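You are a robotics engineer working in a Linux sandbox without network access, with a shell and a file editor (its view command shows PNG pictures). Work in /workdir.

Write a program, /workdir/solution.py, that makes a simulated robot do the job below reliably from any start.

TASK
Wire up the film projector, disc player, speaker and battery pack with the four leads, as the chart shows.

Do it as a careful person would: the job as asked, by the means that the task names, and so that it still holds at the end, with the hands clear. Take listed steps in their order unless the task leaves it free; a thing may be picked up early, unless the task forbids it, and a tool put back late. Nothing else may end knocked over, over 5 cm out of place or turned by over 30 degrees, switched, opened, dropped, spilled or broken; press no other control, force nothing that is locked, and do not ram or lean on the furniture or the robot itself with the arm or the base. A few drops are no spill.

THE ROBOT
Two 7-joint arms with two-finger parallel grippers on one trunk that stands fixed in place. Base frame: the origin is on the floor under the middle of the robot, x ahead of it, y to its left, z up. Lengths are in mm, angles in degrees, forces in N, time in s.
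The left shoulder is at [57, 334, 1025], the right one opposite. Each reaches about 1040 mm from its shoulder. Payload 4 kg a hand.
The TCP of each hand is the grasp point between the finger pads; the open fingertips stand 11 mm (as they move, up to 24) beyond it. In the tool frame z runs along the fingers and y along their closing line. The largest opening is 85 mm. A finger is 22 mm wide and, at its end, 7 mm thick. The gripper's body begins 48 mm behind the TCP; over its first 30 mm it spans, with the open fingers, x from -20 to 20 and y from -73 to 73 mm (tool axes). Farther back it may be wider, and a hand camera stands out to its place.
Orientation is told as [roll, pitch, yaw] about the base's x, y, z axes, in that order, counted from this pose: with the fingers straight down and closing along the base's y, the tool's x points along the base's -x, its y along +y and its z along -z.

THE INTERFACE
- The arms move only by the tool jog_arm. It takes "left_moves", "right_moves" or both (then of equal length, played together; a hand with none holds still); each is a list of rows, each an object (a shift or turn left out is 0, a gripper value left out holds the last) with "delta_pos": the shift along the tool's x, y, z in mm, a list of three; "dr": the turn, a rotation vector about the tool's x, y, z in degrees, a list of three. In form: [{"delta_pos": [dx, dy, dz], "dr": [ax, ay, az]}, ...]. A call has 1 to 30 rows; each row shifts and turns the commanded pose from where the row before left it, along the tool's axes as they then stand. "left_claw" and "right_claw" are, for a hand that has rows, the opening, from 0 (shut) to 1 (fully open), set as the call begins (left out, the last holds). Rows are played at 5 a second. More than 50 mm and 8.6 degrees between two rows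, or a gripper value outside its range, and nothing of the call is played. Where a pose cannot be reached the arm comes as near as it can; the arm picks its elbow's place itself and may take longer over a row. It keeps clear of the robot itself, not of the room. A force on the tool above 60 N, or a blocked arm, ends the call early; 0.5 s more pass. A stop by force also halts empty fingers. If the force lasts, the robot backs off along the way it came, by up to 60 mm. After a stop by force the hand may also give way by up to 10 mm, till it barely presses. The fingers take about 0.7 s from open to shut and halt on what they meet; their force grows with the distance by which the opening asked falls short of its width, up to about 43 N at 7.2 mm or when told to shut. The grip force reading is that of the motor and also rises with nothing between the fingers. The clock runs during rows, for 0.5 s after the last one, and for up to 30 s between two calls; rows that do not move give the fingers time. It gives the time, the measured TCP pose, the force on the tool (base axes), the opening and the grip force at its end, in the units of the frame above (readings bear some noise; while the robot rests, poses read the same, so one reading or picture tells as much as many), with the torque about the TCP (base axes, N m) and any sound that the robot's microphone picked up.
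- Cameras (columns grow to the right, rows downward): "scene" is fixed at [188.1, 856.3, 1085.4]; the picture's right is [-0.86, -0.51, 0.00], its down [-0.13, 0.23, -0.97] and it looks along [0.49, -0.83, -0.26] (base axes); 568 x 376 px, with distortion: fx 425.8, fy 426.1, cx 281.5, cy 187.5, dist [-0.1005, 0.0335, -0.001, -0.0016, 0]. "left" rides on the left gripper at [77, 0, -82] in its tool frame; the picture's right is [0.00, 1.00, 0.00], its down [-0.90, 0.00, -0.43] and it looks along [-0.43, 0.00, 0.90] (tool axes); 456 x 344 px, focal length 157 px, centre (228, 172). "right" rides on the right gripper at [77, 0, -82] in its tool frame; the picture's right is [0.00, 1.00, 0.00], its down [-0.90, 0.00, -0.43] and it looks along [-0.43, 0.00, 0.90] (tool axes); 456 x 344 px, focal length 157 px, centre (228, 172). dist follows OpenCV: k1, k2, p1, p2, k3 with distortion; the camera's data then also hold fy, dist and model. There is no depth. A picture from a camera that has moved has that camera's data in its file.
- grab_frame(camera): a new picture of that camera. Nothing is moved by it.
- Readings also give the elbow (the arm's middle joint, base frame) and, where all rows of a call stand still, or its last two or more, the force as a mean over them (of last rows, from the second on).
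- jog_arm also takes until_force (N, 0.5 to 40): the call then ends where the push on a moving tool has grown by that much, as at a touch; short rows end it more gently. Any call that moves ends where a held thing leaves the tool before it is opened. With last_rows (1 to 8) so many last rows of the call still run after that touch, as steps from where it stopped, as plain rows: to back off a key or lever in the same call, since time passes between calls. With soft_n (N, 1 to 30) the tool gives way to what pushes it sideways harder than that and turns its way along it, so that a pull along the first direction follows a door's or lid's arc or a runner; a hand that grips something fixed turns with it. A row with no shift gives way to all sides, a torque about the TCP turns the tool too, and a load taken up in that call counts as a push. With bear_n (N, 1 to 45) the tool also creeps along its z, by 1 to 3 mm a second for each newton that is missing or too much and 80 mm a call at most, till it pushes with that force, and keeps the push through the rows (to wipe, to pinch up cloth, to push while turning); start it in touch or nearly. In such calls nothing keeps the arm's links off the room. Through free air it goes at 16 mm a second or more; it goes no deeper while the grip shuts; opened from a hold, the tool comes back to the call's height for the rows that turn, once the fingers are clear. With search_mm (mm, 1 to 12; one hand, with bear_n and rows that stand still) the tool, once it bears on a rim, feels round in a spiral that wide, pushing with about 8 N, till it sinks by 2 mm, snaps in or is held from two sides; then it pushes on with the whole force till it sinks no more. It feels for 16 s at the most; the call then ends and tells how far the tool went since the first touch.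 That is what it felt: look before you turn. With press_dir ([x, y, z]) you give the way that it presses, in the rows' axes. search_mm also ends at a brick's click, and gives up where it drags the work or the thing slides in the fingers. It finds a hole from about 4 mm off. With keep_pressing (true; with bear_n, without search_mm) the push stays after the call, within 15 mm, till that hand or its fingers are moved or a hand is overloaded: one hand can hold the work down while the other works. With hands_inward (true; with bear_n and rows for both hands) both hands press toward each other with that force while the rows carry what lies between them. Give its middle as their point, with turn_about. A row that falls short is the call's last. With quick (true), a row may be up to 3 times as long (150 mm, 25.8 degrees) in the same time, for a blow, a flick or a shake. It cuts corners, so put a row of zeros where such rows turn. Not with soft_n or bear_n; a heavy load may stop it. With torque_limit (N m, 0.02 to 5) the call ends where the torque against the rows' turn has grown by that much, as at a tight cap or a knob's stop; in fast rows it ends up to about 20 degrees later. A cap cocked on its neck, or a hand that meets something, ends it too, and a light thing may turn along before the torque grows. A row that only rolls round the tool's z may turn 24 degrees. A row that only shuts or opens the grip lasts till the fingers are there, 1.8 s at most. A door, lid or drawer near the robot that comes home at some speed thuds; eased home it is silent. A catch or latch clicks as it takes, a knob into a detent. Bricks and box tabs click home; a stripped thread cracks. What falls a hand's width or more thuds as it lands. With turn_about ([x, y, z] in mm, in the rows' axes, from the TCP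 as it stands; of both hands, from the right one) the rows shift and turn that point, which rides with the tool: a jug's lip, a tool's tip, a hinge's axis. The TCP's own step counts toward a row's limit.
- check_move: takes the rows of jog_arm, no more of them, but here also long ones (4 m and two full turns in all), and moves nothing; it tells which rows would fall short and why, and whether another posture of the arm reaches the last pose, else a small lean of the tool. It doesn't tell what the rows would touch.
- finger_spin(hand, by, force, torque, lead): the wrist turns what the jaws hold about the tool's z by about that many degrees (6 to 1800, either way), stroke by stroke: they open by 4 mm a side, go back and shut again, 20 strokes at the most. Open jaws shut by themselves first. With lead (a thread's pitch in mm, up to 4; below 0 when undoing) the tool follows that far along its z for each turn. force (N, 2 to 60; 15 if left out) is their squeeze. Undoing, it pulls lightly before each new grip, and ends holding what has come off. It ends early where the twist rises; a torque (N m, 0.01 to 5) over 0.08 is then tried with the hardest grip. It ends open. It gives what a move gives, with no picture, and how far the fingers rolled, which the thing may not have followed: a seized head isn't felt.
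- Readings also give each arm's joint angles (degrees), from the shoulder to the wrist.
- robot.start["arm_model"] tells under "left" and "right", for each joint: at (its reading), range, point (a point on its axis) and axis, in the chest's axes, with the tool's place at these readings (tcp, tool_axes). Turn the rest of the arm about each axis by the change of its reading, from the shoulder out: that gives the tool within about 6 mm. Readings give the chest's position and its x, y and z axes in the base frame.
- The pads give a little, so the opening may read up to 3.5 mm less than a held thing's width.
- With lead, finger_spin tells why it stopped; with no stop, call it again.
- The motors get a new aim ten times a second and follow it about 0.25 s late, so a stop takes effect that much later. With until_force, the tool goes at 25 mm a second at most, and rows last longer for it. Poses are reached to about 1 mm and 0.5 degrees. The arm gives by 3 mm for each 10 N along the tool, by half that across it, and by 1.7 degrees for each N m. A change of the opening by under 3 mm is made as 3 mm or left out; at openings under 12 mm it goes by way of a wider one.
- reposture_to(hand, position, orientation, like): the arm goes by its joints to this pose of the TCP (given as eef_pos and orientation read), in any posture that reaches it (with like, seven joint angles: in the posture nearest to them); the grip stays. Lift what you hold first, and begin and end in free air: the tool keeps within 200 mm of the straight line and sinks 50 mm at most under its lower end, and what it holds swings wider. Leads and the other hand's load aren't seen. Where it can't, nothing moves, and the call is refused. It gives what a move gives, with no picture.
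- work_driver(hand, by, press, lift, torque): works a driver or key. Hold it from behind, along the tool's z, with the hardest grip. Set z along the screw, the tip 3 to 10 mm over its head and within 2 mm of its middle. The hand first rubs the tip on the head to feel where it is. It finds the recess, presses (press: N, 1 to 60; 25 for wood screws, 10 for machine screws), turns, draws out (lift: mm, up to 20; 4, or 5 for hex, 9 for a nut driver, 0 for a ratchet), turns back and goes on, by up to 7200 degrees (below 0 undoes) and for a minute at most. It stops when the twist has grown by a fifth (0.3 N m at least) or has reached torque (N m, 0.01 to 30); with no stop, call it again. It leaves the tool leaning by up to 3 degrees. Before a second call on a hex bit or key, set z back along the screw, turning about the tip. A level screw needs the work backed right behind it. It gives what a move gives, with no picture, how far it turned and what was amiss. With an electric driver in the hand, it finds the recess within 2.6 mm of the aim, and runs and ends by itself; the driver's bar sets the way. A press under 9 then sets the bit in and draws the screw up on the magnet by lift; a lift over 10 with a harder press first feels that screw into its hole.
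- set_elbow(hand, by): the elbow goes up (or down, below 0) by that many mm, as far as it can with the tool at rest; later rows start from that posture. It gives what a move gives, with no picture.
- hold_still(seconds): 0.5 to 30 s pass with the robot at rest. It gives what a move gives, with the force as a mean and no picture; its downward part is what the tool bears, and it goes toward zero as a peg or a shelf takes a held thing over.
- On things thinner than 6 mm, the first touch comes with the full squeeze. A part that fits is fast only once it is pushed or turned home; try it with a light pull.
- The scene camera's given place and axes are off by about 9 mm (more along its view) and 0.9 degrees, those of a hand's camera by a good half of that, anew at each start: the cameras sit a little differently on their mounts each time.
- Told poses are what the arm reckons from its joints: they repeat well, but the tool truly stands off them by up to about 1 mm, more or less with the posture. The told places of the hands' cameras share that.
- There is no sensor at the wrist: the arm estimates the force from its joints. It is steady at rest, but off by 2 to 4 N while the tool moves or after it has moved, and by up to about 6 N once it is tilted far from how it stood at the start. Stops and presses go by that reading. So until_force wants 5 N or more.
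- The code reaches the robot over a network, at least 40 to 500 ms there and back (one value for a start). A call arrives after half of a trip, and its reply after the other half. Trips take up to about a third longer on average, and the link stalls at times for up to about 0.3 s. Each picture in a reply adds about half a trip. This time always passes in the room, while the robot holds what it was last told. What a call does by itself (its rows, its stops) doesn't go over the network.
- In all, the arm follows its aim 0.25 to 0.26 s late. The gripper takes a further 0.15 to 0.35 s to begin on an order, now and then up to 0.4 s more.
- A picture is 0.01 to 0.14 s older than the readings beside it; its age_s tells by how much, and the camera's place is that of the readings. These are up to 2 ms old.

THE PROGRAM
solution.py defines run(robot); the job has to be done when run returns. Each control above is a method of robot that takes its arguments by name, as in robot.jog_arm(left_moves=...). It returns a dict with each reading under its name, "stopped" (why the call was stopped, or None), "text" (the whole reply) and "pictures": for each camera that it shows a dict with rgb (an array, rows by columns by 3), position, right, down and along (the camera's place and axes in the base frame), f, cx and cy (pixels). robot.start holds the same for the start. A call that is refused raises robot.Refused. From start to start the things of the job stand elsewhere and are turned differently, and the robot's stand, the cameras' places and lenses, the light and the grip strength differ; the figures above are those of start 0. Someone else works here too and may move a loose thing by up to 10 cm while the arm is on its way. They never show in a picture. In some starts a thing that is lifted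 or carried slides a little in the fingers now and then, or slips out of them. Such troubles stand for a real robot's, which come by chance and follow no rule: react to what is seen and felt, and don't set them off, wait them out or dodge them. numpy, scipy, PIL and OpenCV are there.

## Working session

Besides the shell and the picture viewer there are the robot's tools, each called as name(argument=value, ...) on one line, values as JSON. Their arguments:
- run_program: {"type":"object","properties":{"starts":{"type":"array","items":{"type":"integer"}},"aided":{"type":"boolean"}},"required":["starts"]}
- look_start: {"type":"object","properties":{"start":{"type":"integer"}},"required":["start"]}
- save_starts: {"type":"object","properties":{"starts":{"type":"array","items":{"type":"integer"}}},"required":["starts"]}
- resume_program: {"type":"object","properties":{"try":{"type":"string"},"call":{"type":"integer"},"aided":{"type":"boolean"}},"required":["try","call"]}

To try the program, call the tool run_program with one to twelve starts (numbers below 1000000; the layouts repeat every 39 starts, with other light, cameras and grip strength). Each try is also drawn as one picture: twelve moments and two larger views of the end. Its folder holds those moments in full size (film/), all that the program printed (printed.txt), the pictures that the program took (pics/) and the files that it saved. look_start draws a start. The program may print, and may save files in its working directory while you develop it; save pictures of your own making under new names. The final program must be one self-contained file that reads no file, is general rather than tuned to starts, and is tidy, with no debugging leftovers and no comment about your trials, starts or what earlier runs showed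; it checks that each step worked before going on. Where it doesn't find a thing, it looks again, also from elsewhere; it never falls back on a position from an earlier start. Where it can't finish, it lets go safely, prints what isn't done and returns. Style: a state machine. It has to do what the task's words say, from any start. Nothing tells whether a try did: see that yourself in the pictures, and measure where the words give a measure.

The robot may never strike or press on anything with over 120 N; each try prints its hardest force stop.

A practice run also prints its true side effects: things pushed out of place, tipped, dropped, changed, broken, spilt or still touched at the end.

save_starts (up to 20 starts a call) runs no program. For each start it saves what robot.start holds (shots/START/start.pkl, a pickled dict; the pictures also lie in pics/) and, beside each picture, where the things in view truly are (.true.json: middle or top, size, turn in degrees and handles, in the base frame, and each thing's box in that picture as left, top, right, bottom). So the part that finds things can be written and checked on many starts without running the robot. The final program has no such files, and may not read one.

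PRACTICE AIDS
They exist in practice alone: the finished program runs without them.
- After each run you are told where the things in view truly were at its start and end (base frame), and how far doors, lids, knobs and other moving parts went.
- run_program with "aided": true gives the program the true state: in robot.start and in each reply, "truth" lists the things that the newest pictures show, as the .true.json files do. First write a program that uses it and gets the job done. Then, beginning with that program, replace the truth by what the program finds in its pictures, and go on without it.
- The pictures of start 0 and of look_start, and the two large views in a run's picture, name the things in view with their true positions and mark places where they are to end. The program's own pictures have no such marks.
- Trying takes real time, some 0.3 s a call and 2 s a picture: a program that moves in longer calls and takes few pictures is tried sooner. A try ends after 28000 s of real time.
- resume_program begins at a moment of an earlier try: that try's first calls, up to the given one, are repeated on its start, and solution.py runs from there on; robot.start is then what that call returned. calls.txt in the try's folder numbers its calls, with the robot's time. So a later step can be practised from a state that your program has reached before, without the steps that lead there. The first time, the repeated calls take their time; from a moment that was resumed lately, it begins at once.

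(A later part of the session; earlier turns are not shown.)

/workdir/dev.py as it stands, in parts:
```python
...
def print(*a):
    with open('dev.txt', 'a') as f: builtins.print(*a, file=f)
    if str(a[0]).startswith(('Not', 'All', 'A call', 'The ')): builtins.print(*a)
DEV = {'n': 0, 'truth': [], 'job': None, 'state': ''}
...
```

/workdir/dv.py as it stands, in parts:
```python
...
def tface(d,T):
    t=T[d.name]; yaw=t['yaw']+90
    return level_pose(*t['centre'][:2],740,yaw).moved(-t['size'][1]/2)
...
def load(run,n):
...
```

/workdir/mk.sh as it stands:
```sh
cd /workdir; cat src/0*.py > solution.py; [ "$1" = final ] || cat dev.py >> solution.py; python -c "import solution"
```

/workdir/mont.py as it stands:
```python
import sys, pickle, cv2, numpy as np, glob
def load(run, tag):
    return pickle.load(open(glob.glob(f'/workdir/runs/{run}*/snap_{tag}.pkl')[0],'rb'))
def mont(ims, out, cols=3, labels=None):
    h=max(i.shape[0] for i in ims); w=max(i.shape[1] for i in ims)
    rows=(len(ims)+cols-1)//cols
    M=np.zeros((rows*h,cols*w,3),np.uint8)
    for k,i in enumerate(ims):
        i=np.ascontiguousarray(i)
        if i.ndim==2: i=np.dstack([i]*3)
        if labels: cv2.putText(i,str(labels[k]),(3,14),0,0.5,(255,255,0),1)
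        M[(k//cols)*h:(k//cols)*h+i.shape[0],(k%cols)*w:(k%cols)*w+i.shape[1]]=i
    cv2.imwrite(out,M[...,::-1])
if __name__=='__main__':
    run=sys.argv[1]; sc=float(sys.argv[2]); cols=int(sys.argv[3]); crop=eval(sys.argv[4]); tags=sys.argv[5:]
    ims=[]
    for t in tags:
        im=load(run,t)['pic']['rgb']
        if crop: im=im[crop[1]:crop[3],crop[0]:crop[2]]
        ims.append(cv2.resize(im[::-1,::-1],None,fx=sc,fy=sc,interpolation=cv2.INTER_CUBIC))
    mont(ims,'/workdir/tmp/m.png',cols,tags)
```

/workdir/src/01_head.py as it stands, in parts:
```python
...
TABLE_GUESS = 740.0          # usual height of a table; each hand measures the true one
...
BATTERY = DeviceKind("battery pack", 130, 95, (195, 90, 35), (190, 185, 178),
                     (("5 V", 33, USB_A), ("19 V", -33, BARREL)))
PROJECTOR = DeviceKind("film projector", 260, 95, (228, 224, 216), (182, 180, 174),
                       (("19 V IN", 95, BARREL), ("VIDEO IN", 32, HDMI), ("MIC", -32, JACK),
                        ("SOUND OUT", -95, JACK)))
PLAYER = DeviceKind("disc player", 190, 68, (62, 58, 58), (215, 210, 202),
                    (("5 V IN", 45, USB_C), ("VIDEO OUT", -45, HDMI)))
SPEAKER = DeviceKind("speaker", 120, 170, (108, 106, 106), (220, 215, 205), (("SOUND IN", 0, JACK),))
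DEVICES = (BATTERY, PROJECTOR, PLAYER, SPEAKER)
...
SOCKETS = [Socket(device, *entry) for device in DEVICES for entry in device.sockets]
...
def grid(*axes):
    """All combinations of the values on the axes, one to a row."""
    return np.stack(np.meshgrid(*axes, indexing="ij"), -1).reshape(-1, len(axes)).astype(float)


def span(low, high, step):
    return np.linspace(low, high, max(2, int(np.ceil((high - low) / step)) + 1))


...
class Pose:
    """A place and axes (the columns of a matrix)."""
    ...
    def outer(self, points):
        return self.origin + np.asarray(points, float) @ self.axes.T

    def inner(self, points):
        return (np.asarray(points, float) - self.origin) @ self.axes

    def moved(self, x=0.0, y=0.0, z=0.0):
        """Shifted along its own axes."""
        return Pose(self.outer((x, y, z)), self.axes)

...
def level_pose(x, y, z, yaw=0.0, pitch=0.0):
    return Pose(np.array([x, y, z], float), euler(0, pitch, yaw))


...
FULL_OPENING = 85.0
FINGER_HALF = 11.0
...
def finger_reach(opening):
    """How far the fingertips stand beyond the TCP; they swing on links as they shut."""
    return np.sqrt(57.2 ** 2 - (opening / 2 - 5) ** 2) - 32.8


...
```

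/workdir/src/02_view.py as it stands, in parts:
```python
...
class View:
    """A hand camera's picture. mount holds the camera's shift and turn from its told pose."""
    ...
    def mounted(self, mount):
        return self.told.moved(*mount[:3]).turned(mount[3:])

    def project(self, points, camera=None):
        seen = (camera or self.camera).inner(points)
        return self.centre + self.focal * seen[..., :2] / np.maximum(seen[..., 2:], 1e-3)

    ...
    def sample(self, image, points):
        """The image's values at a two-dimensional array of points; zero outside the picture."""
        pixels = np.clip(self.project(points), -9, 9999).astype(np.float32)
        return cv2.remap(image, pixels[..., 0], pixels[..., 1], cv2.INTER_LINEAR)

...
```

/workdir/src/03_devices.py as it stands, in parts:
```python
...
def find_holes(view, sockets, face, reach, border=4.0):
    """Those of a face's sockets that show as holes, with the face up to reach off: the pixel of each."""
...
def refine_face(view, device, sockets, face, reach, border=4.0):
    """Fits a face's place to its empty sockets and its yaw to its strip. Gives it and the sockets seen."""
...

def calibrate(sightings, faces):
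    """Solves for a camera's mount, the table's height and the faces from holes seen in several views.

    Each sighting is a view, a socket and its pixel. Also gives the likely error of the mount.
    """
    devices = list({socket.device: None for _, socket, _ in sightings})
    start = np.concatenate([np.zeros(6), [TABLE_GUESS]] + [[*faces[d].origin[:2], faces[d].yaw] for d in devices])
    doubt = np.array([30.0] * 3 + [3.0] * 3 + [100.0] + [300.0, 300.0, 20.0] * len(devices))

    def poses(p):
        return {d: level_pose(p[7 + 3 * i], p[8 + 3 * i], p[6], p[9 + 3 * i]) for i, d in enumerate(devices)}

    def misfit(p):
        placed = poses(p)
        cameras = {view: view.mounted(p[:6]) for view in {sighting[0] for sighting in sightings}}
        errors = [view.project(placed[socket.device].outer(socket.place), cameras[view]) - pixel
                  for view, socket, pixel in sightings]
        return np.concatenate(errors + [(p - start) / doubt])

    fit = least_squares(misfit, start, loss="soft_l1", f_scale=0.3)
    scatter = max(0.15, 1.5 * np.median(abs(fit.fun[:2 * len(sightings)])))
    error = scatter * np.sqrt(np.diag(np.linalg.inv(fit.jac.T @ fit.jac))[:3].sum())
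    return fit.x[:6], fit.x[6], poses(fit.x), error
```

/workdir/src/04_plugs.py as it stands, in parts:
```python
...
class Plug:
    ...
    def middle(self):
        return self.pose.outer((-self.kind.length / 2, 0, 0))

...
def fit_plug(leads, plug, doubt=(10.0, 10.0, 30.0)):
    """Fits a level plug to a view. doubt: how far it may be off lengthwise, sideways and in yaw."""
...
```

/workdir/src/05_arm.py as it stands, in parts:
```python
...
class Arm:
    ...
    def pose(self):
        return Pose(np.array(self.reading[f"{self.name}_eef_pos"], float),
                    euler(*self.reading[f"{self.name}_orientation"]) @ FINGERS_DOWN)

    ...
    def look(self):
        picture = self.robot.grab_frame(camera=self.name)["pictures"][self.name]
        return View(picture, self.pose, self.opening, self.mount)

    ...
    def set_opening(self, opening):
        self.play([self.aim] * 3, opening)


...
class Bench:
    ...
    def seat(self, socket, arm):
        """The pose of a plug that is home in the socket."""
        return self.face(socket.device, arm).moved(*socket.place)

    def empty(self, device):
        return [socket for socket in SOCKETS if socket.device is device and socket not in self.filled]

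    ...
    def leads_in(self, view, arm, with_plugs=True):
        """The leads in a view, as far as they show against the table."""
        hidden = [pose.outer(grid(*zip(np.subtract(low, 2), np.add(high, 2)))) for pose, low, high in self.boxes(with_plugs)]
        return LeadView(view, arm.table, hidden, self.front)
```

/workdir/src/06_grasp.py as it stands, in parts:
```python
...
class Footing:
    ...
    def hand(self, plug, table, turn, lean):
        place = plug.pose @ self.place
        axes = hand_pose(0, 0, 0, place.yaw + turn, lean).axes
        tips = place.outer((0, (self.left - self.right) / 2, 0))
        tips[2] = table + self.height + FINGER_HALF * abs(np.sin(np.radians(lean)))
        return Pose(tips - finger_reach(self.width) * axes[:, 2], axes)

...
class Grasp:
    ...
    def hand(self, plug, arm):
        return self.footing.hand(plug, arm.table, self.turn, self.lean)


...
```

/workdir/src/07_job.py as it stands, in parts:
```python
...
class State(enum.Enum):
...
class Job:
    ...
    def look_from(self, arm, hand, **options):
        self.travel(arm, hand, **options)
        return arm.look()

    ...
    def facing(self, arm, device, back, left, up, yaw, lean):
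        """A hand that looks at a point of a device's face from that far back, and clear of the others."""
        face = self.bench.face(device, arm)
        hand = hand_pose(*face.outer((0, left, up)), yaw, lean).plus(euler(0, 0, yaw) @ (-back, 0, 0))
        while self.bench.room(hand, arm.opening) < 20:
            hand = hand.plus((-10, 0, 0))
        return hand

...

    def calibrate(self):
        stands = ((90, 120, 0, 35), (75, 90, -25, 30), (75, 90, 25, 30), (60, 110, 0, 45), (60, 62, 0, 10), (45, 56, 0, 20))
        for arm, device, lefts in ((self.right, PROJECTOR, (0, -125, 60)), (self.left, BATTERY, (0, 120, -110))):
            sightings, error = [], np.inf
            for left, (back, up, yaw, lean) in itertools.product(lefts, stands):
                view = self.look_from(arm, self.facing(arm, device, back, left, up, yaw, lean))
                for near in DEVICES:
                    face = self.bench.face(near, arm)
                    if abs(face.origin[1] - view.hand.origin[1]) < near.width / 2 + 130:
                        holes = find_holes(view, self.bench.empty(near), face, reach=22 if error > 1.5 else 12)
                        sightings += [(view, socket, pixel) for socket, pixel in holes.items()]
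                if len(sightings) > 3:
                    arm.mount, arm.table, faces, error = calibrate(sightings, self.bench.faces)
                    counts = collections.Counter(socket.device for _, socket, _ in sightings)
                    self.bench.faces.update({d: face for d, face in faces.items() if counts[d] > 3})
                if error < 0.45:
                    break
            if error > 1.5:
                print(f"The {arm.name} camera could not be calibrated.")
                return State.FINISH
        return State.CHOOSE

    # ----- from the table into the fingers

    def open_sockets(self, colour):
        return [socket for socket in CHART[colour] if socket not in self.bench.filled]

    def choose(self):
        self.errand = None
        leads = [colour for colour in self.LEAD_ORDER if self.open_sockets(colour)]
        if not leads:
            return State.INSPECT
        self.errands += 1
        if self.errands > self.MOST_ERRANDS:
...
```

View /workdir/tmp/m.png

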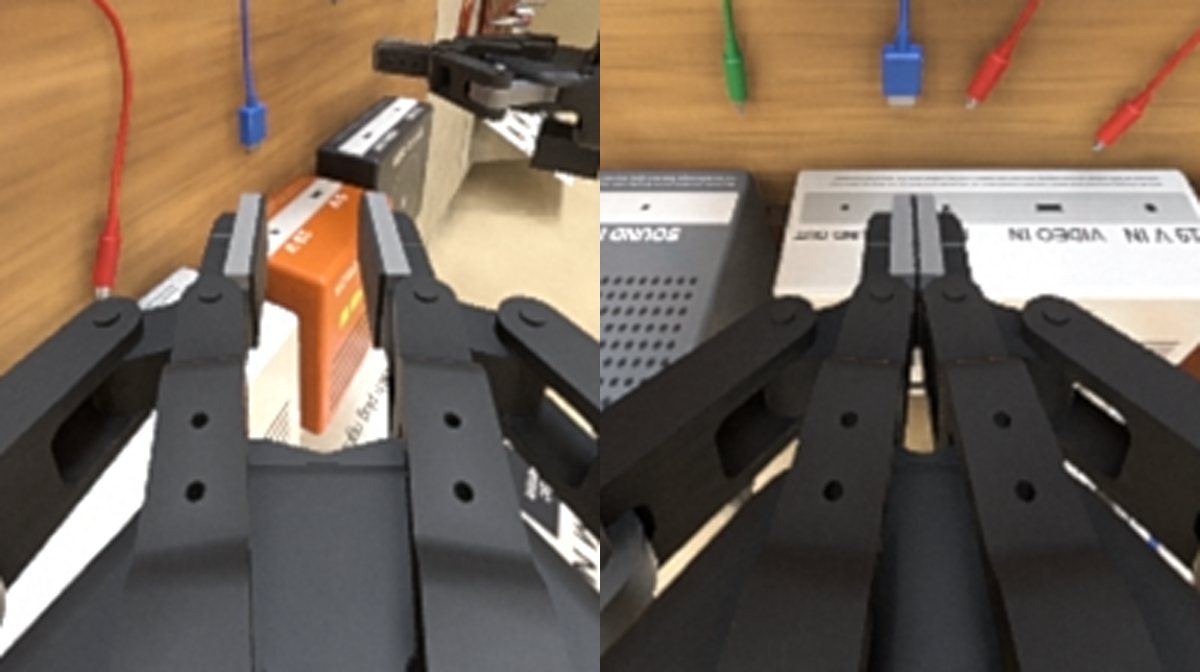

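```bash
cd /workdir && python3 - <<'E'
import re
p='src/03_devices.py'; s=open(p).read()
old=s[s.index('def calibrate(sightings, faces):'):]
new='''SEAM = np.array([FINGER_HALF, 0.0, finger_reach(0) - 22])     # where the shut pads meet, on the camera's side


def find_seam(view):
    """The pixel at which the shut fingers' light pads meet, or None."""
    step = 0.1
    across = step * np.arange(-200, 201)
    points = view.hand.outer(SEAM + grid((0,), across, span(-7, 7, 1))).reshape(len(across), -1, 3)
    profile = view.sample(view.rgb.mean(2), points).mean(1, keepdims=True)
    pads = np.tanh(6.7 - abs(step * np.arange(-100, 101)))[:, None].astype(np.float32)
    likeness = cv2.matchTemplate(profile, pads, cv2.TM_CCOEFF_NORMED).ravel()
    if likeness.max() < 0.7:
        return None
    return view.project(view.hand.outer(SEAM + (0, across[100 + likeness.argmax()], 0)))


def calibrate(sightings, seams, faces):
    """Solves for a camera's mount, the table's height and the faces from holes seen in several views.

    Each sighting is a view, a socket and its pixel; each seam a view and the pixel of the fingers' seam.
    Also gives the likely error of the mount.
    """
    devices = list({socket.device: None for _, socket, _ in sightings})
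    start = np.concatenate([np.zeros(6), [TABLE_GUESS]] + [[*faces[d].origin[:2], faces[d].yaw] for d in devices])
    doubt = np.array([30.0] * 3 + [3.0] * 3 + [100.0] + [300.0, 300.0, 20.0] * len(devices))

    def poses(p):
        return {d: level_pose(p[7 + 3 * i], p[8 + 3 * i], p[6], p[9 + 3 * i]) for i, d in enumerate(devices)}

    def misfit(p):
        placed = poses(p)
        cameras = {view: view.mounted(p[:6]) for view in {sighting[0] for sighting in sightings}}
        errors = [view.project(placed[socket.device].outer(socket.place), cameras[view]) - pixel
                  for view, socket, pixel in sightings]
        errors += [10 * (view.project(view.hand.outer(SEAM), view.mounted(p[:6])) - pixel)[:1] for view, pixel in seams]
        return np.concatenate(errors + [(p - start) / doubt])

    fit = least_squares(misfit, start, loss="soft_l1", f_scale=0.3)
    scatter = max(0.15, 1.5 * np.median(abs(fit.fun[:2 * len(sightings)])))
    error = scatter * np.sqrt(np.diag(np.linalg.inv(fit.jac.T @ fit.jac))[:3].sum())
    return fit.x[:6], fit.x[6], poses(fit.x), error


'''
open(p,'w').write(s.replace(old,new))
p='src/07_job.py'; s=open(p).read()
old=s[s.index('    def calibrate(self):'):s.index('    # ----- from the table into the fingers')]
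new='''    def calibrate(self):
        stands = ((90, 120, 0, 35), (75, 90, -25, 30), (75, 90, 25, 30), (60, 110, 0, 45), (60, 62, 0, 10), (45, 56, 0, 20))
        for arm, device, lefts in ((self.right, PROJECTOR, (0, -125, 60)), (self.left, BATTERY, (0, 120, -110))):
            sightings, seams, error = [], [], np.inf
            for left, (back, up, yaw, lean) in itertools.product(lefts, stands):
                view = self.look_from(arm, self.facing(arm, device, back, left, up, yaw, lean))
                for near in DEVICES:
                    face = self.bench.face(near, arm)
                    if abs(face.origin[1] - view.hand.origin[1]) < near.width / 2 + 130:
                        holes = find_holes(view, self.bench.empty(near), face, reach=22 if error > 1.5 else 12)
                        sightings += [(view, socket, pixel) for socket, pixel in holes.items()]
                if error < 1.5 and not seams:
                    seams = self.look_at_seam(arm)
                if len(sightings) > 3:
                    arm.mount, arm.table, faces, error = calibrate(sightings, seams, self.bench.faces)
                    counts = collections.Counter(socket.device for _, socket, _ in sightings)
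                    self.bench.faces.update({d: face for d, face in faces.items() if counts[d] > 3})
                if error < 0.4 and seams:
                    break
            if error > 1.5:
                print(f"The {arm.name} camera could not be calibrated.")
                return State.FINISH
        return State.CHOOSE

    @staticmethod
    def look_at_seam(arm):
        arm.set_opening(0)
        view = arm.look()
        arm.set_opening(FULL_OPENING)
        pixel = find_seam(view)
        return [] if pixel is None else [(view, pixel)]

'''
open(p,'w').write(s.replace(old,new))
E
cp dev.py dev_full.py
cat >> dev.py <<'E'

_fs = find_seam
def find_seam(view):
    r = _fs(view); print('  #seam', view.hand.origin, r, view.project(view.hand.outer(SEAM))); return r
_cal = calibrate
def calibrate(s, m, f):
    r = _cal(s, m, f); print('  #calstep', len(s), len(m), r[0], round(r[1], 2), round(r[3], 2)); return r
def _stop(self):
    for arm, dev in ((self.right, PROJECTOR), (self.right, SPEAKER), (self.left, BATTERY), (self.left, PLAYER)):
        for s in self.bench.empty(dev)[:2]:
            view = self.look_from(arm, self.facing(arm, dev, 50, s.offset, 48, 0, 22), opening=30)
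            f, seen = refine_face(view, dev, self.bench.empty(dev), self.bench.face(dev, arm), 6, 2.5)
            t = [t for t in DEV['truth'] if t['name'] == dev.name]
            tf = level_pose(*t[0]['centre'][:2], 740, t[0]['yaw'] + 90).moved(-t[0]['size'][1] / 2)
            print('  #chk', arm.name, s in seen, f.outer(s.place) - tf.outer(s.place))
    return State.DONE
Job.choose = _stop
E
sh mk.sh; python3 -c "import solution"
```

```text
(no output)
```

run_program(starts=[7,28,23,4,38,35], aided=true)

```text
start 7: the program ran to its end; ended at 116 s after 82 calls; force stops 0; side effects: none; picture: runs/014_start7/film.png
truly, at the start (base frame, mm): white lead middle [532.0, 262.0, 743.0]; white plug middle [644.0, 293.0, 744.0], turned -112.0 degrees; white plug middle [592.0, 162.0, 745.0], turned -112.0 degrees; blue lead middle [519.0, 87.0, 742.0]; blue plug middle [629.0, 218.0, 746.0], turned -92.0 degrees; blue plug middle [619.0, -52.0, 746.0], turned -92.0 degrees; red lead middle [575.0, -174.0, 742.0]; red plug middle [658.0, -123.0, 746.0], turned -86.0 degrees; red plug middle [665.0, -213.0, 746.0], turned -86.0 degrees; green lead middle [489.0, -193.0, 743.0]; green plug middle [590.0, -170.0, 746.0], turned -105.0 degrees; green plug middle [561.0, -266.0, 745.0], turned -107.0 degrees; battery pack middle [810.0, 130.0, 788.0], turned -90.0 degrees
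truly, at the end (base frame, mm): white lead middle [532.0, 262.0, 743.0]; white plug middle [644.0, 293.0, 744.0], turned -112.0 degrees; white plug middle [592.0, 162.0, 745.0], turned -112.0 degrees; blue lead middle [519.0, 87.0, 742.0]; blue plug middle [629.0, 218.0, 746.0], turned -92.0 degrees; blue plug middle [619.0, -52.0, 746.0], turned -92.0 degrees; red lead middle [575.0, -174.0, 742.0]; red plug middle [658.0, -123.0, 746.0], turned -86.0 degrees; red plug middle [665.0, -213.0, 746.0], turned -86.0 degrees; green lead middle [489.0, -193.0, 743.0]; green plug middle [590.0, -170.0, 746.0], turned -105.0 degrees; green plug middle [561.0, -266.0, 745.0], turned -107.0 degrees; speaker middle [810.0, -315.0, 825.0], turned -90.0 degrees; disc player middle [810.0, 320.0, 774.0], turned -90.0 degrees; battery pack middle [810.0, 130.0, 788.0], turned -90.0 degrees; film projector middle [821.0, -95.0, 788.0], turned -90.0 degrees

start 28: the program ran to its end; ended at 119 s after 96 calls; force stops 0; side effects: none; picture: runs/014_start28/film.png
truly, at the start (base frame, mm): white lead middle [584.0, 481.0, 742.0]; white plug middle [691.0, 525.0, 744.0], turned -105.0 degrees; white plug middle [656.0, 389.0, 745.0], turned -105.0 degrees; blue lead middle [486.0, 144.0, 737.0]; blue plug middle [567.0, 294.0, 746.0], turned -81.0 degrees; blue plug middle [611.0, 28.0, 746.0], turned -81.0 degrees; red lead middle [580.0, -17.0, 742.0]; red plug middle [684.0, -5.0, 746.0], turned -122.0 degrees; red plug middle [637.0, -82.0, 746.0], turned -122.0 degrees; green lead middle [505.0, -233.0, 742.0]; green plug middle [564.0, -149.0, 745.0], turned -64.0 degrees; green plug middle [608.0, -238.0, 745.0], turned -63.0 degrees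; speaker middle [810.0, -215.0, 825.0], turned -90.0 degrees
truly, at the end (base frame, mm): white lead middle [584.0, 481.0, 742.0]; white plug middle [691.0, 525.0, 744.0], turned -105.0 degrees; white plug middle [656.0, 389.0, 745.0], turned -105.0 degrees; blue lead middle [486.0, 144.0, 737.0]; blue plug middle [567.0, 294.0, 746.0], turned -81.0 degrees; blue plug middle [611.0, 28.0, 746.0], turned -81.0 degrees; red lead middle [580.0, -17.0, 742.0]; red plug middle [684.0, -5.0, 746.0], turned -122.0 degrees; red plug middle [637.0, -82.0, 746.0], turned -122.0 degrees; green lead middle [505.0, -233.0, 742.0]; green plug middle [564.0, -149.0, 745.0], turned -64.0 degrees; green plug middle [608.0, -238.0, 745.0], turned -63.0 degrees; speaker middle [810.0, -215.0, 825.0], turned -90.0 degrees; disc player middle [810.0, 420.0, 774.0], turned -90.0 degrees; battery pack middle [810.0, 230.0, 788.0], turned -90.0 degrees; film projector middle [821.0, 5.0, 788.0], turned -90.0 degrees

start 23: the program ran to its end; ended at 91 s after 68 calls; force stops 0; side effects: none; picture: runs/014_start23/film.png
truly, at the start (base frame, mm): white lead middle [445.0, 230.0, 743.0]; white plug middle [535.0, 305.0, 744.0], turned -86.0 degrees; white plug middle [541.0, 163.0, 745.0], turned -89.0 degrees; blue lead middle [494.0, 58.0, 742.0]; blue plug middle [578.0, 207.0, 746.0], turned -82.0 degrees; blue plug middle [618.0, -60.0, 746.0], turned -83.0 degrees; red lead middle [473.0, -140.0, 742.0]; red plug middle [551.0, -87.0, 746.0], turned -85.0 degrees; red plug middle [566.0, -166.0, 746.0], turned -79.0 degrees; green lead middle [530.0, -344.0, 742.0]; green plug middle [588.0, -259.0, 745.0], turned -63.0 degrees; green plug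 middle [633.0, -348.0, 745.0], turned -63.0 degrees; speaker middle [760.0, -315.0, 825.0], turned -90.0 degrees; battery pack middle [760.0, 130.0, 788.0], turned -90.0 degrees; disc player middle [750.0, 321.0, 774.0], turned -90.0 degrees; film projector middle [771.0, -95.0, 788.0], turned -90.0 degrees
truly, at the end (base frame, mm): white plug middle [535.0, 305.0, 744.0], turned -86.0 degrees; white plug middle [541.0, 163.0, 745.0], turned -89.0 degrees; blue lead middle [494.0, 58.0, 742.0]; blue plug middle [578.0, 207.0, 746.0], turned -82.0 degrees; red lead middle [473.0, -140.0, 742.0]; red plug middle [566.0, -166.0, 746.0], turned -79.0 degrees; green lead middle [530.0, -344.0, 742.0]; green plug middle [588.0, -259.0, 745.0], turned -63.0 degrees; green plug middle [633.0, -348.0, 745.0], turned -63.0 degrees; speaker middle [760.0, -315.0, 825.0], turned -90.0 degrees; disc player middle [750.0, 321.0, 774.0], turned -90.0 degrees; battery pack middle [760.0, 130.0, 788.0], turned -90.0 degrees; film projector middle [771.0, -95.0, 788.0], turned -90.0 degrees

start 4: the program ran to its end; ended at 97 s after 68 calls; force stops 0; side effects: none; picture: runs/014_start4/film.png
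truly, at the start (base frame, mm): white lead middle [604.0, 434.0, 742.0]; white plug middle [715.0, 469.0, 744.0], turned -110.0 degrees; white plug middle [668.0, 337.0, 745.0], turned -110.0 degrees; blue lead middle [505.0, 70.0, 741.0]; blue plug middle [601.0, 212.0, 746.0], turned -86.0 degrees; blue plug middle [619.0, -58.0, 746.0], turned -86.0 degrees; red lead middle [581.0, -163.0, 744.0]; red plug middle [659.0, -104.0, 746.0], turned -81.0 degrees; red plug middle [674.0, -193.0, 746.0], turned -81.0 degrees; green lead middle [577.0, -190.0, 742.0]; green plug middle [671.0, -145.0, 745.0], turned -92.0 degrees; green plug middle [663.0, -244.0, 745.0], turned -93.0 degrees
truly, at the end (base frame, mm): white lead middle [604.0, 434.0, 742.0]; white plug middle [715.0, 469.0, 744.0], turned -110.0 degrees; white plug middle [668.0, 337.0, 745.0], turned -110.0 degrees; blue lead middle [505.0, 70.0, 741.0]; blue plug middle [601.0, 212.0, 746.0], turned -86.0 degrees; blue plug middle [619.0, -58.0, 746.0], turned -86.0 degrees; red lead middle [581.0, -163.0, 744.0]; red plug middle [659.0, -104.0, 746.0], turned -81.0 degrees; red plug middle [674.0, -193.0, 746.0], turned -81.0 degrees; green lead middle [577.0, -190.0, 742.0]; green plug middle [671.0, -145.0, 745.0], turned -92.0 degrees; green plug middle [663.0, -244.0, 745.0], turned -93.0 degrees; disc player middle [810.0, 320.0, 774.0], turned -90.0 degrees; speaker middle [810.0, -315.0, 825.0], turned -90.0 degrees; battery pack middle [807.0, 129.0, 788.0], turned -88.0 degrees; film projector middle [821.0, -95.0, 788.0], turned -90.0 degrees

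start 38: the program ran to its end; ended at 124 s after 68 calls; force stops 0; side effects: none; picture: runs/014_start38/film.png
truly, at the start (base frame, mm): white lead middle [522.0, 287.0, 742.0]; white plug middle [621.0, 347.0, 744.0], turned -96.0 degrees; white plug middle [607.0, 207.0, 745.0], turned -96.0 degrees; blue lead middle [456.0, -14.0, 742.0]; blue plug middle [586.0, 97.0, 746.0], turned -102.0 degrees; blue plug middle [531.0, -168.0, 746.0], turned -102.0 degrees; red lead middle [513.0, -234.0, 742.0]; red plug middle [609.0, -215.0, 746.0], turned -107.0 degrees; red plug middle [583.0, -302.0, 746.0], turned -107.0 degrees; green lead middle [535.0, -509.0, 742.0]; green plug middle [595.0, -425.0, 745.0], turned -64.0 degrees; green plug middle [638.0, -515.0, 745.0], turned -64.0 degrees; speaker middle [753.0, -414.0, 825.0], turned -90.0 degrees; battery pack middle [760.0, 30.0, 788.0], turned -90.0 degrees; disc player middle [760.0, 220.0, 774.0], turned -90.0 degrees
truly, at the end (base frame, mm): white lead middle [522.0, 287.0, 742.0]; white plug middle [621.0, 347.0, 744.0], turned -96.0 degrees; white plug middle [607.0, 207.0, 745.0], turned -96.0 degrees; blue lead middle [456.0, -14.0, 742.0]; blue plug middle [586.0, 97.0, 746.0], turned -102.0 degrees; blue plug middle [531.0, -168.0, 746.0], turned -102.0 degrees; red lead middle [513.0, -234.0, 742.0]; red plug middle [609.0, -215.0, 746.0], turned -107.0 degrees; red plug middle [583.0, -302.0, 746.0], turned -107.0 degrees; green lead middle [535.0, -509.0, 742.0]; green plug middle [595.0, -425.0, 745.0], turned -64.0 degrees; green plug middle [638.0, -515.0, 745.0], turned -64.0 degrees; disc player middle [760.0, 220.0, 774.0], turned -90.0 degrees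; speaker middle [753.0, -414.0, 825.0], turned -90.0 degrees; battery pack middle [760.0, 30.0, 788.0], turned -90.0 degrees; film projector middle [771.0, -195.0, 788.0], turned -90.0 degrees

start 35: the program ran to its end; ended at 129 s after 82 calls; force stops 0; side effects: none; picture: runs/014_start35/film.png
truly, at the start (base frame, mm): white lead middle [481.0, 235.0, 742.0]; white plug middle [567.0, 313.0, 744.0], turned -85.0 degrees; white plug middle [580.0, 174.0, 745.0], turned -85.0 degrees; blue lead middle [458.0, 58.0, 743.0]; blue plug middle [502.0, 224.0, 747.0], turned -66.0 degrees; blue plug middle [608.0, -24.0, 746.0], turned -66.0 degrees; red lead middle [527.0, -159.0, 742.0]; red plug middle [616.0, -119.0, 746.0], turned -93.0 degrees; red plug middle [611.0, -208.0, 746.0], turned -93.0 degrees; green lead middle [519.0, -209.0, 744.0]; green plug middle [611.0, -161.0, 745.0], turned -89.0 degrees; green plug middle [608.0, -260.0, 745.0], turned -92.0 degrees; speaker middle [760.0, -315.0, 825.0], turned -90.0 degrees; film projector middle [771.0, -95.0, 788.0], turned -90.0 degrees; battery pack middle [760.0, 130.0, 788.0], turned -90.0 degrees
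truly, at the end (base frame, mm): white lead middle [481.0, 235.0, 742.0]; white plug middle [567.0, 313.0, 744.0], turned -85.0 degrees; white plug middle [580.0, 174.0, 745.0], turned -85.0 degrees; blue lead middle [458.0, 58.0, 743.0]; blue plug middle [502.0, 224.0, 747.0], turned -66.0 degrees; blue plug middle [608.0, -24.0, 746.0], turned -66.0 degrees; red lead middle [527.0, -159.0, 742.0]; red plug middle [616.0, -119.0, 746.0], turned -93.0 degrees; red plug middle [611.0, -208.0, 746.0], turned -93.0 degrees; green lead middle [519.0, -209.0, 744.0]; green plug middle [611.0, -161.0, 745.0], turned -89.0 degrees; green plug middle [608.0, -260.0, 745.0], turned -92.0 degrees; speaker middle [760.0, -315.0, 825.0], turned -90.0 degrees; disc player middle [760.0, 320.0, 774.0], turned -90.0 degrees; battery pack middle [760.0, 130.0, 788.0], turned -90.0 degrees; film projector middle [771.0, -95.0, 788.0], turned -90.0 degrees
```

```bash
cd /workdir && for r in runs/014_start*; do echo $r; grep -B1 -A1 '#seam' $r/dev.txt | grep -v '^--' | cut -c1-110; grep '#chk' $r/dev.txt | awk '{printf "%s", $0}' | sed 's/  #chk//g; s/True//g; s/right/R/g; s/left/L/g; s/  */ /g'; echo; done
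```

```text
runs/014_start23
  #calstep 15 0 [-3.7 -3.3 -2.5  0.2  0.   0.2] 740.94 1.21
  #seam [619.7 -93.5 802.1] [235.1 211.7] [232.3 211.7]
  #calstep 17 1 [-6.3 -3.4 -2.2  0.3  0.4  0.1] 740.71 0.78
  #calstep 24 0 [ 3.3  6.3 -8.3  0.2  0.   0.7] 740.2 0.72
  #seam [620.6 132.  803. ] [225.5 195.9] [222.8 195.9]
  #calstep 28 1 [ 1.   6.1 -7.8  0.1  0.3  0.6] 740.13 0.39
 R [0.8 0.4 1.1] R [0.4 0.3 1.1] R [-0.1 -0.1 1.1] L [-0.6 -0. 0.1] L [-0.1 0.1 0.1] L [-0.3 -0.5 0.1] L [-0.4 -0.9 0.1]
runs/014_start28
  #calstep 14 0 [-1.1 -5.9  5.2 -0.4 -0.  -0.2] 739.12 1.17
  #seam [667.9   6.8 800.7] [229.1 218.2] [229.2 218.2]
  #calstep 16 1 [-1.  -6.   5.3 -0.4 -0.  -0.2] 738.92 0.73
  #calstep 25 0 [ 1.2  0.3  0.1 -0.2 -1.1  0. ] 741.05 0.91
  #seam [673.  233.6 803.2] [234.8 206.6] [228.  206.6]
  #calstep 30 1 [-4.8  0.4 -0.8 -0.3 -0.4 -0.2] 741.99 1.0
 R [-0.3 0.8 -0.4] R [-2. 1.3 -0.4] R [-1.6 1. -0.4] L [ 1.6 -1.1 2.4] L [ 1.9 -1.1 2.4] L [ 1.4 -0.2 2.4] L [ 1.5 -0.5 2.4]
runs/014_start35
  #calstep 14 0 [ 3.3  0.7  3.   0.3  0.6 -0.6] 744.02 1.18
  #seam [621.3 -97.7 805.4] [218.7 206.8] [222.3 206.8]
  #calstep 16 1 [ 6.2  1.1  2.7  0.3  0.3 -0.5] 744.44 0.95
  #calstep 24 0 [-1.   1.1 -4.6 -0.1 -0.1 -0.2] 741.03 0.74
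  #seam [620.3 130.6 802.8] [230.5 204.8] [230.8 204.8]
  #calstep 29 1 [-0.5  1.1 -4.6 -0.1 -0.2 -0.1] 741.17 0.33
 R [1. 0.1 2.6] R [ 0.8 -0.2 2.7] R [ 0.2 -0.1 2.7] L [-0.1 1.2 1.2] L [0.9 0.9 1.2] L [-0.7 1.6 1.2] L [0.2 1.4 1.2]
runs/014_start38
  #calstep 15 0 [ 4.6 -2.8  8.6 -1.2 -0.1 -0.1] 741.77 1.07
  #seam [ 619.2 -194.4  802.6] [222.6 211.7] [219.7 211.7]
  #calstep 17 1 [ 2.3 -2.9  8.5 -1.3  0.1 -0.1] 741.96 0.71
  #calstep 23 0 [ 3.  -1.  -0.2 -0.3  0.2 -0.4] 739.54 0.79
  #seam [621.3  29.8 801. ] [222.8 207.4] [222.5 207.4]
  #calstep 28 1 [ 2.7 -0.7 -0.2 -0.3  0.2 -0.4] 739.88 0.36
 R [0.6 0.9 1.5] R [0.7 1.2 1.5] R [0.2 0.2 1.6] L [ 0.8 -0.5 -0.1] L [ 0.1 -0.5 -0.1] L [ 0.5 -0.5 -0.1] L [ 0.3 -0.3 -0.1]
runs/014_start4
  #calstep 16 0 [ 3.   7.1  7.3 -0.7  0.1  0.5] 741.49 1.01
  #seam [668.  -93.6 804. ] [226.6 197.7] [223.5 197.8]
  #calstep 18 1 [ 0.5  5.8  8.  -0.8  0.5  0.5] 740.44 0.7
  #calstep 24 0 [ 6.7  0.  -1.5 -0.4 -0.   0.3] 739.74 0.8
  #seam [665.9 127.6 800.6] [220.4 205.9] [217.6 205.9]
  #calstep 29 1 [ 4.2 -0.2 -1.1 -0.5  0.3  0.2] 739.75 0.36
 R [-0.6 -0.4 0.5] R [-1.7 -0.1 0.5] R [-1.1 -0. 0.6] L [-1.7 -0.1 -0.2] L [-1.1 -0.2 -0.2] L [-1. 0.2 -0.2] L [-1.6 -0.1 -0.2]
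runs/014_start7
  #calstep 14 0 [ 0.9 -0.5 -7.4 -0.4  0.3 -0.5] 741.55 1.24
  #seam [669.5 -91.8 803.2] [228.4 203.8] [224.  203.8]
  #calstep 16 1 [-3.4 -0.7 -7.1 -0.4  0.9 -0.7] 741.12 1.21
  #calstep 23 0 [-1.5 -0.6  2.1 -0.4  0.1 -0.3] 740.12 0.77
  #seam [670.2 132.9 801.8] [232.2 206.8] [229.4 206.8]
  #calstep 28 1 [-3.7 -0.7  2.2 -0.5  0.4 -0.3] 740.1 0.35
 R [-0.1 0.8 1.6] R [0.4 0.8 1.6] R [1.9 0.9 1.6] L [-0.2 0.4 0.1] L [0.4 0.7 0.1] L [-0.3 0.5 0.1] L [0.2 0.8 0.1]
```

```bash
cd /workdir && cat > t23.py <<'E'
from dv import *
for run in sorted(glob.glob('runs/014_start*')):
    r=run.split('/')[1]; fs=sorted(glob.glob(run+'/v*.pkl')); D=[pickle.load(open(f,'rb')) for f in fs]
    for i,d in enumerate(D):
        if d['opening']<3:
            last=[e for e in D if e['arm']==d['arm']][-1]
            v=View(d['pic'],Pose(*d['hand']),0,last['mount'])
            zs=np.arange(-30,40,0.1); ys=np.array([-4.5,-3.5,-2.5,2.5,3.5,4.5])
            pr=v.sample(v.rgb.mean(2),v.hand.outer(grid((11,),ys,zs)).reshape(len(ys),-1,3)).mean(0)
            g=np.gradient(cv2.GaussianBlur(pr[:,None],(1,0),0,sigmaY=6).ravel())
            a=zs[(zs<0)][g[zs<0].argmax()]
            m=(zs>18)&(zs<32); b=zs[m][abs(g[m]).argmax()]
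            ys=np.arange(-12,12,0.05); zz=np.arange(-5,10,1.)
            pr=v.sample(v.rgb.mean(2),v.hand.outer(grid((11,),ys,zz)).reshape(len(ys),-1,3)).mean(1)
            g=np.gradient(cv2.GaussianBlur(pr[:,None],(1,0),0,sigmaY=8).ravel()); w=ys[abs(ys-6.5)<2][g[abs(ys-6.5)<2].argmin()]-ys[abs(ys+6.5)<2][g[abs(ys+6.5)<2].argmax()]
            print(r,d['arm'][0],round(d['opening'],1),'rear %.1f tip %.1f w %.2f'%(a,b,w),'table %.2f'%last['table'],last['mount'])
E
python3 t23.py
```

```text
014_start23 r 0.0 rear -15.4 tip 18.9 w 11.70 table 741.10 [-5.86 -2.59 -2.19  0.33  0.23  0.3 ]
014_start23 l 0.0 rear -14.0 tip 20.1 w 11.45 table 740.13 [ 0.96  6.13 -7.82  0.14  0.25  0.6 ]
014_start28 r 0.0 rear -12.9 tip 30.8 w 11.55 table 739.56 [-0.32 -5.17  5.26 -0.28 -0.35 -0.03]
014_start28 l 0.0 rear -13.8 tip 19.6 w 11.55 table 742.37 [-4.99  0.76 -1.02 -0.31 -0.28 -0.29]
014_start35 r 0.0 rear -16.0 tip 18.0 w 11.65 table 742.66 [ 6.07 -0.85  3.24  0.22  0.36 -0.35]
014_start35 l 0.0 rear -14.2 tip 20.6 w 11.70 table 741.17 [-0.53  1.12 -4.63 -0.11 -0.2  -0.12]
014_start38 r 0.0 rear -15.5 tip 18.2 w 11.25 table 741.58 [ 2.39 -2.02  8.88 -0.92  0.05 -0.18]
014_start38 l 0.0 rear -14.0 tip 19.7 w 11.55 table 739.88 [ 2.73 -0.73 -0.23 -0.27  0.23 -0.42]
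014_start4 r 0.0 rear -13.0 tip 21.7 w 11.85 table 740.55 [ 0.92  6.2   8.26 -0.68  0.21  0.52]
014_start4 l 0.0 rear -13.2 tip 21.4 w 11.90 table 739.75 [ 4.2  -0.18 -1.13 -0.48  0.29  0.16]
014_start7 r 0.0 rear -15.5 tip 18.8 w 11.50 table 741.62 [-1.76  0.8  -7.03 -0.05  0.11 -0.36]
014_start7 l 0.0 rear -14.9 tip 18.9 w 11.35 table 740.10 [-3.75 -0.67  2.22 -0.45  0.37 -0.35]
```

```bash
cd /workdir && python3 - <<'E'
p='src/03_devices.py'; s=open(p).read()
old=s[s.index('SEAM = np.array'):s.index('def calibrate(')]
new='''PAD_HALF, PAD_LENGTH = 5.8, 37.5                              # of both light pads together, when they are shut
SEAM = np.array([FINGER_HALF, 0.0, finger_reach(0) - PAD_LENGTH])     # their rear end, on the camera's side


def find_seam(view):
    """The pixel at which the seam between the shut fingers' pads ends, or None."""
    step, slack = 0.1, 80
    across, along = step * np.arange(-100 - slack, 101 + slack), step * np.arange(-25 - slack, 151 + slack)
    points = view.hand.outer(SEAM + grid((0,), across, along)).reshape(len(across), len(along), 3)
    pads = np.outer(1 + np.tanh(PAD_HALF - abs(across[slack:-slack])), 1 + np.tanh(along[slack:-slack] / 1.5))
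    likeness = cv2.matchTemplate(view.sample(view.rgb.mean(2), points), pads.astype(np.float32), cv2.TM_CCOEFF_NORMED)
    best = np.array(np.unravel_index(likeness.argmax(), likeness.shape))
    return view.project(view.hand.outer(SEAM + (0, *(step * (best - slack))))) if likeness.max() > 0.7 else None


'''
s=s.replace(old,new).replace("[10 * (view.project(view.hand.outer(SEAM), view.mounted(p[:6])) - pixel)[:1] for view, pixel in seams]","[10 * (view.project(view.hand.outer(SEAM), view.mounted(p[:6])) - pixel) for view, pixel in seams]")
open(p,'w').write(s)
E
cat > t24.py <<'E'
from dv import *
import dv
for run in sorted(glob.glob('runs/014_start*')):
    r=run.split('/')[1]; N=len(glob.glob(run+'/v*.pkl')); D=[load(r,n) for n in range(1,N+1)]
    for arm in ('right','left'):
        E=[d for d in D if d['arm']==arm]; last=E[-1]; S=[]; seam=None
        for d in E:
            if d['state']!='calibrate': continue
            v=View(d['pic'],Pose(*d['hand']),d['opening'],last['mount'])
            if d['opening']<3: seam=(v,find_seam(v)); continue
            for near in DEVICES:
                face=last['bench'].face(near,last['A'])
                if abs(face.origin[1]-v.hand.origin[1])<near.width/2+130:
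                    S+=[(v,s,p) for s,p in find_holes(v,last['bench'].empty(near),face,12).items()]
        out=[]
        base=dv.SEAM.copy()
        for dz in (-1,0,1):
            dv.SEAM[2]=base[2]+dz
            m,t,F,e=calibrate(S,[seam],last['bench'].faces)
            dev=PROJECTOR if arm=='right' else BATTERY
            T=[d['T'] for d in E if dev.name in d['T']][-1]
            out.append('t %.2f d%s'%(t-740,np.round(F[dev].origin[:2]-tface(dev,T).origin[:2],1)))
        dv.SEAM[:]=base
        print(r,arm[0],len(S),seam[1]-seam[0].project(seam[0].hand.outer(SEAM)),'was %.2f'%(last['table']-740),*out,'e %.2f'%e)
E
python3 t24.py
```

```text
014_start23 r 50 [0.02 2.73] was 1.10 t 0.26 d[0.1 0.2] t -0.47 d[-0.1  0.2] t -1.20 d[-0.3  0.2] e 0.27
014_start23 l 38 [0.16 0.84] was 0.13 t -0.06 d[ 0.3 -0.1] t -0.74 d[ 0.2 -0.1] t -1.40 d[ 0.1 -0. ] e 0.28
014_start28 r 52 [ 0.18 -0.44] was -0.44 t 0.75 d[-1.8  0.9] t -0.05 d[-1.9  0.9] t -0.82 d[-2.   0.9] e 0.24
014_start28 l 91 [0.22 0.88] was 2.37 t 2.48 d[ 1.8 -0.8] t 1.70 d[ 1.6 -0.8] t 0.92 d[ 1.5 -0.9] e 0.39
014_start35 r 84 [-0.5  3.9] was 2.66 t 1.02 d[0.9 0.3] t 0.20 d[0.8 0.3] t -0.61 d[0.7 0.3] e 0.39
014_start35 l 40 [0.19 1.31] was 1.17 t 0.96 d[0.4 0.8] t 0.23 d[0.3 0.8] t -0.48 d[0.1 0.8] e 0.20
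014_start38 r 49 [-0.17  3.86] was 1.58 t 0.45 d[0.1 0.6] t -0.34 d[-0.1  0.6] t -1.13 d[-0.2  0.6] e 0.28
014_start38 l 40 [-0.04  1.03] was -0.12 t -0.08 d[ 0.4 -0.7] t -0.78 d[ 0.2 -0.7] t -1.48 d[ 0.1 -0.6] e 0.24
014_start4 r 49 [-0.   -0.26] was 0.55 t 1.38 d[-1.3 -0.5] t 0.67 d[-1.3 -0.5] t -0.05 d[-1.5 -0.5] e 0.18
014_start4 l 38 [0. 0.] was -0.25 t 0.34 d[-1.  -0.5] t -0.38 d[-1.2 -0.4] t -1.10 d[-1.3 -0.4] e 0.23
014_start7 r 81 [0.01 2.76] was 1.62 t 0.72 d[-0.2  0.9] t -0.01 d[-0.4  0.8] t -0.73 d[-0.5  0.9] e 0.33
014_start7 l 40 [0.29 2.56] was 0.10 t -0.70 d[0.2 0.4] t -1.45 d[0.1 0.4] t -2.18 d[-0.1  0.4] e 0.34
```

```bash
cd /workdir && ls shots | head -3; python3 - <<'E'
import pickle,numpy as np,glob
for f in sorted(glob.glob('shots/*/start.pkl'))[:3]:
    s=pickle.load(open(f,'rb'))
    print([k for k in s if 'chest' in k], s['chest position'] if 'chest position' in s else None)
    m=s['arm_model']['left']
    print(type(m), m.keys() if isinstance(m,dict) else len(m))
    if f.endswith('0/start.pkl'): print(m)
E
```

```text
0
1
10
['chest position', 'chest axes'] [0.1, -0.1, 1024.7]
<class 'dict'> dict_keys(['at', 'range', 'point', 'axis', 'slides', 'tcp', 'tool_axes'])
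{'at': [-35.89, 25.81, -66.51, 83.86, 23.64, 85.58, 149.75], 'range': [[-175.0, 175.0], [-126.0, 126.0], [-175.0, 175.0], [2.0, 145.0], [-175.0, 175.0], [-117.0, 117.0], [-175.0, 175.0]], 'point': [[60.0, 330.0, -128.4], [56.9, 334.4, 0.0], [127.3, 393.2, 189.4], [198.8, 441.8, 381.3], [375.5, 331.9, 368.0], [466.7, 278.6, 359.9], [466.7, 278.4, 192.4]], 'axis': [[0.0, 0.0, -1.0], [-0.5862, 0.8102, 0.0], [0.3527, 0.2552, 0.9002], [0.4352, 0.8069, -0.3993], [0.8613, -0.5023, -0.0764], [0.5038, 0.8638, 0.0006], [0.0009, 0.0001, -1.0]], 'slides': [False, False, False, False, False, False, False], 'tcp': [466.8, 278.4, 50.4], 'tool_axes': [[-1.0, 0.0001, -0.0009], [0.0001, 1.0, 0.0001], [0.0009, 0.0001, -1.0]]}
['chest position', 'chest axes'] [0.1, -0.1, 1024.6]
<class 'dict'> dict_keys(['at', 'range', 'point', 'axis', 'slides', 'tcp', 'tool_axes'])
['chest position', 'chest axes'] [0.0, -0.0, 1025.0]
<class 'dict'> dict_keys(['at', 'range', 'point', 'axis', 'slides', 'tcp', 'tool_axes'])
{'at': [-13.8, 28.87, -47.91, 81.0, 21.39, 79.46, 145.57], 'range': [[-175.0, 175.0], [-126.0, 126.0], [-175.0, 175.0], [2.0, 145.0], [-175.0, 175.0], [-117.0, 117.0], [-175.0, 175.0]], 'point': [[60.0, 330.0, -128.4], [58.7, 335.2, 0.0], [155.9, 365.6, 184.2], [251.5, 384.7, 370.7], [417.6, 263.8, 335.0], [503.4, 204.8, 315.6], [503.4, 204.7, 148.2]], 'axis': [[0.0, 0.0, -1.0], [-0.2385, 0.9711, 0.0], [0.469, 0.1152, 0.8757], [0.4713, 0.8059, -0.3584], [0.8112, -0.5556, -0.1826], [0.5651, 0.825, 0.0003], [0.0004, 0.0001, -1.0]], 'slides': [False, False, False, False, False, False, False], 'tcp': [503.4, 204.7, 6.1], 'tool_axes': [[-1.0, -0.0004, -0.0004], [-0.0004, 1.0, 0.0001], [0.0004, 0.0001, -1.0]]}
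```

```bash
cd /workdir && cat > t25.py <<'E'
from dv import *
import re,collections
R=collections.defaultdict(list)
for run in sorted(glob.glob('runs/013_start*')):
    r=run.split('/')[1]; seen=set()
    for l in open(run+'/dev.txt'):
        m=re.match(r'  #seated (.*) of the (.*) v(\d+) ',l)
        if not m: continue
        s=[s for s in SOCKETS if s.label==m[1] and s.device.name==m[2]][0]
        if s in seen: continue
        seen.add(s)
        d=load(r,int(m[3])); b=d['bench']; v=d['v']
        e=Plug(s.kind,b.seat(s,d['A']))
        p=fit_plug(b.leads_in(v,d['A'],with_plugs=False),e,(10,2,2))
        al=e.pose.inner(p.pose.origin)
        tp=[t for t in d['truth'] if t['name']==s.kind.colour+' plug' and abs(t['centre'][2]-776)<3 and abs(t['centre'][1]-e.middle[1])<8]
        fe=tface(s.device,d['T']).inner(e.pose.origin)[0] if s.device.name in d['T'] else 99
        R[str(s)].append('%s:%.1f(%.1f)%s%.2f'%(r[9:],al[0],fe,'' if tp else '!',p.score))
for k,v in R.items(): print(k,*v)
E
python3 t25.py
```

```text
SOUND IN of the speaker 1:0.6(-1.4)0.63 12:-1.6(-0.5)0.78 16:-2.2(2.1)0.86 18:-2.1(-1.0)0.78 19:-0.2(1.3)0.71 23:-5.1(0.6)0.84 28:-0.4(-0.7)0.64 32:-6.9(5.7)0.87 35:-1.6(0.1)0.82 38:-2.6(-0.2)0.85 4:-2.4(-1.3)0.85 7:-3.2(0.5)0.84
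SOUND OUT of the film projector 1:0.4(0.4)0.88 12:-0.5(-0.4)0.89 16:1.2(-1.0)0.90 18:0.1(-0.7)0.90 19:-0.1(2.0)0.67 23:0.3(-2.0)0.90 28:-3.5(1.7)0.87 32:-0.0(0.4)0.88 35:0.5(1.4)0.88 38:-0.1(-0.6)0.91 4:0.1(-0.8)0.90 7:0.9(-1.2)0.89
VIDEO IN of the film projector 1:0.5(-0.3)0.93 12:-1.9(-0.4)0.94 16:-0.5(1.5)0.94 18:1.4(0.3)0.93 19:-0.3(1.9)0.93 23:-1.0(-1.2)0.92 28:-3.7(5.1)0.90 32:0.4(0.5)0.93 35:-0.6(1.3)0.93 38:0.7(-0.7)0.93 4:-1.3(-0.4)0.92 7:-0.5(-1.3)0.92
19 V IN of the film projector 1:-0.6(-0.6)0.88 12:-0.7(-0.4)0.87 16:-2.9(2.8)0.89 18:0.1(0.8)0.90 19:-0.8(1.8)0.87 23:0.2(-0.8)0.89 32:-0.2(0.6)0.90 35:-1.2(1.2)0.90 38:-0.2(-0.8)0.90 4:-0.5(-0.2)0.88 7:-0.2(-1.4)0.86
19 V of the battery pack 1:-0.9(-0.5)0.87 12:0.1(-0.5)0.89 16:0.3(-0.9)0.90 18:-0.3(-1.3)0.89 19:-4.4(4.6)0.88 23:-0.5(0.2)0.91 32:2.1(-3.1)0.88 35:-0.3(0.3)0.92 38:-1.5(1.0)0.90 4:-4.4(0.5)0.86 7:-2.6(0.2)0.89
5 V of the battery pack 1:28.7(-1.6)!0.00 12:-0.2(-0.3)0.77 16:-2.8(-0.8)0.87 18:-2.3(-1.2)0.86 19:-1.2(0.3)0.89 23:-4.1(1.3)0.85 32:1.8(-3.0)0.81 35:-1.6(0.1)0.84 38:-2.2(0.1)0.91 4:-2.1(-2.1)0.84 7:-5.4(2.9)0.88
VIDEO OUT of the disc player 1:-0.7(0.6)0.94 12:-0.3(0.5)0.94 16:-0.6(-1.1)0.93 18:-0.2(-0.8)0.93 19:-0.2(0.8)0.94 23:-0.7(0.4)0.93 32:-0.3(0.8)0.92 35:-0.4(-0.1)0.93 38:-1.1(0.3)0.93 4:-0.0(-1.6)0.92 7:-0.7(-0.8)0.94
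5 V IN of the disc player 1:-1.0(-0.7)0.86 12:-2.0(0.0)0.88 16:-2.1(-1.6)0.89 18:-1.5(-1.2)0.89 19:-0.0(-0.3)0.84 23:-2.4(0.1)0.89 32:-2.0(-0.5)0.90 35:-1.9(-0.3)0.91 38:-2.4(0.2)0.90 4:27.4(-2.0)!0.00 7:-1.6(-1.4)0.90
```

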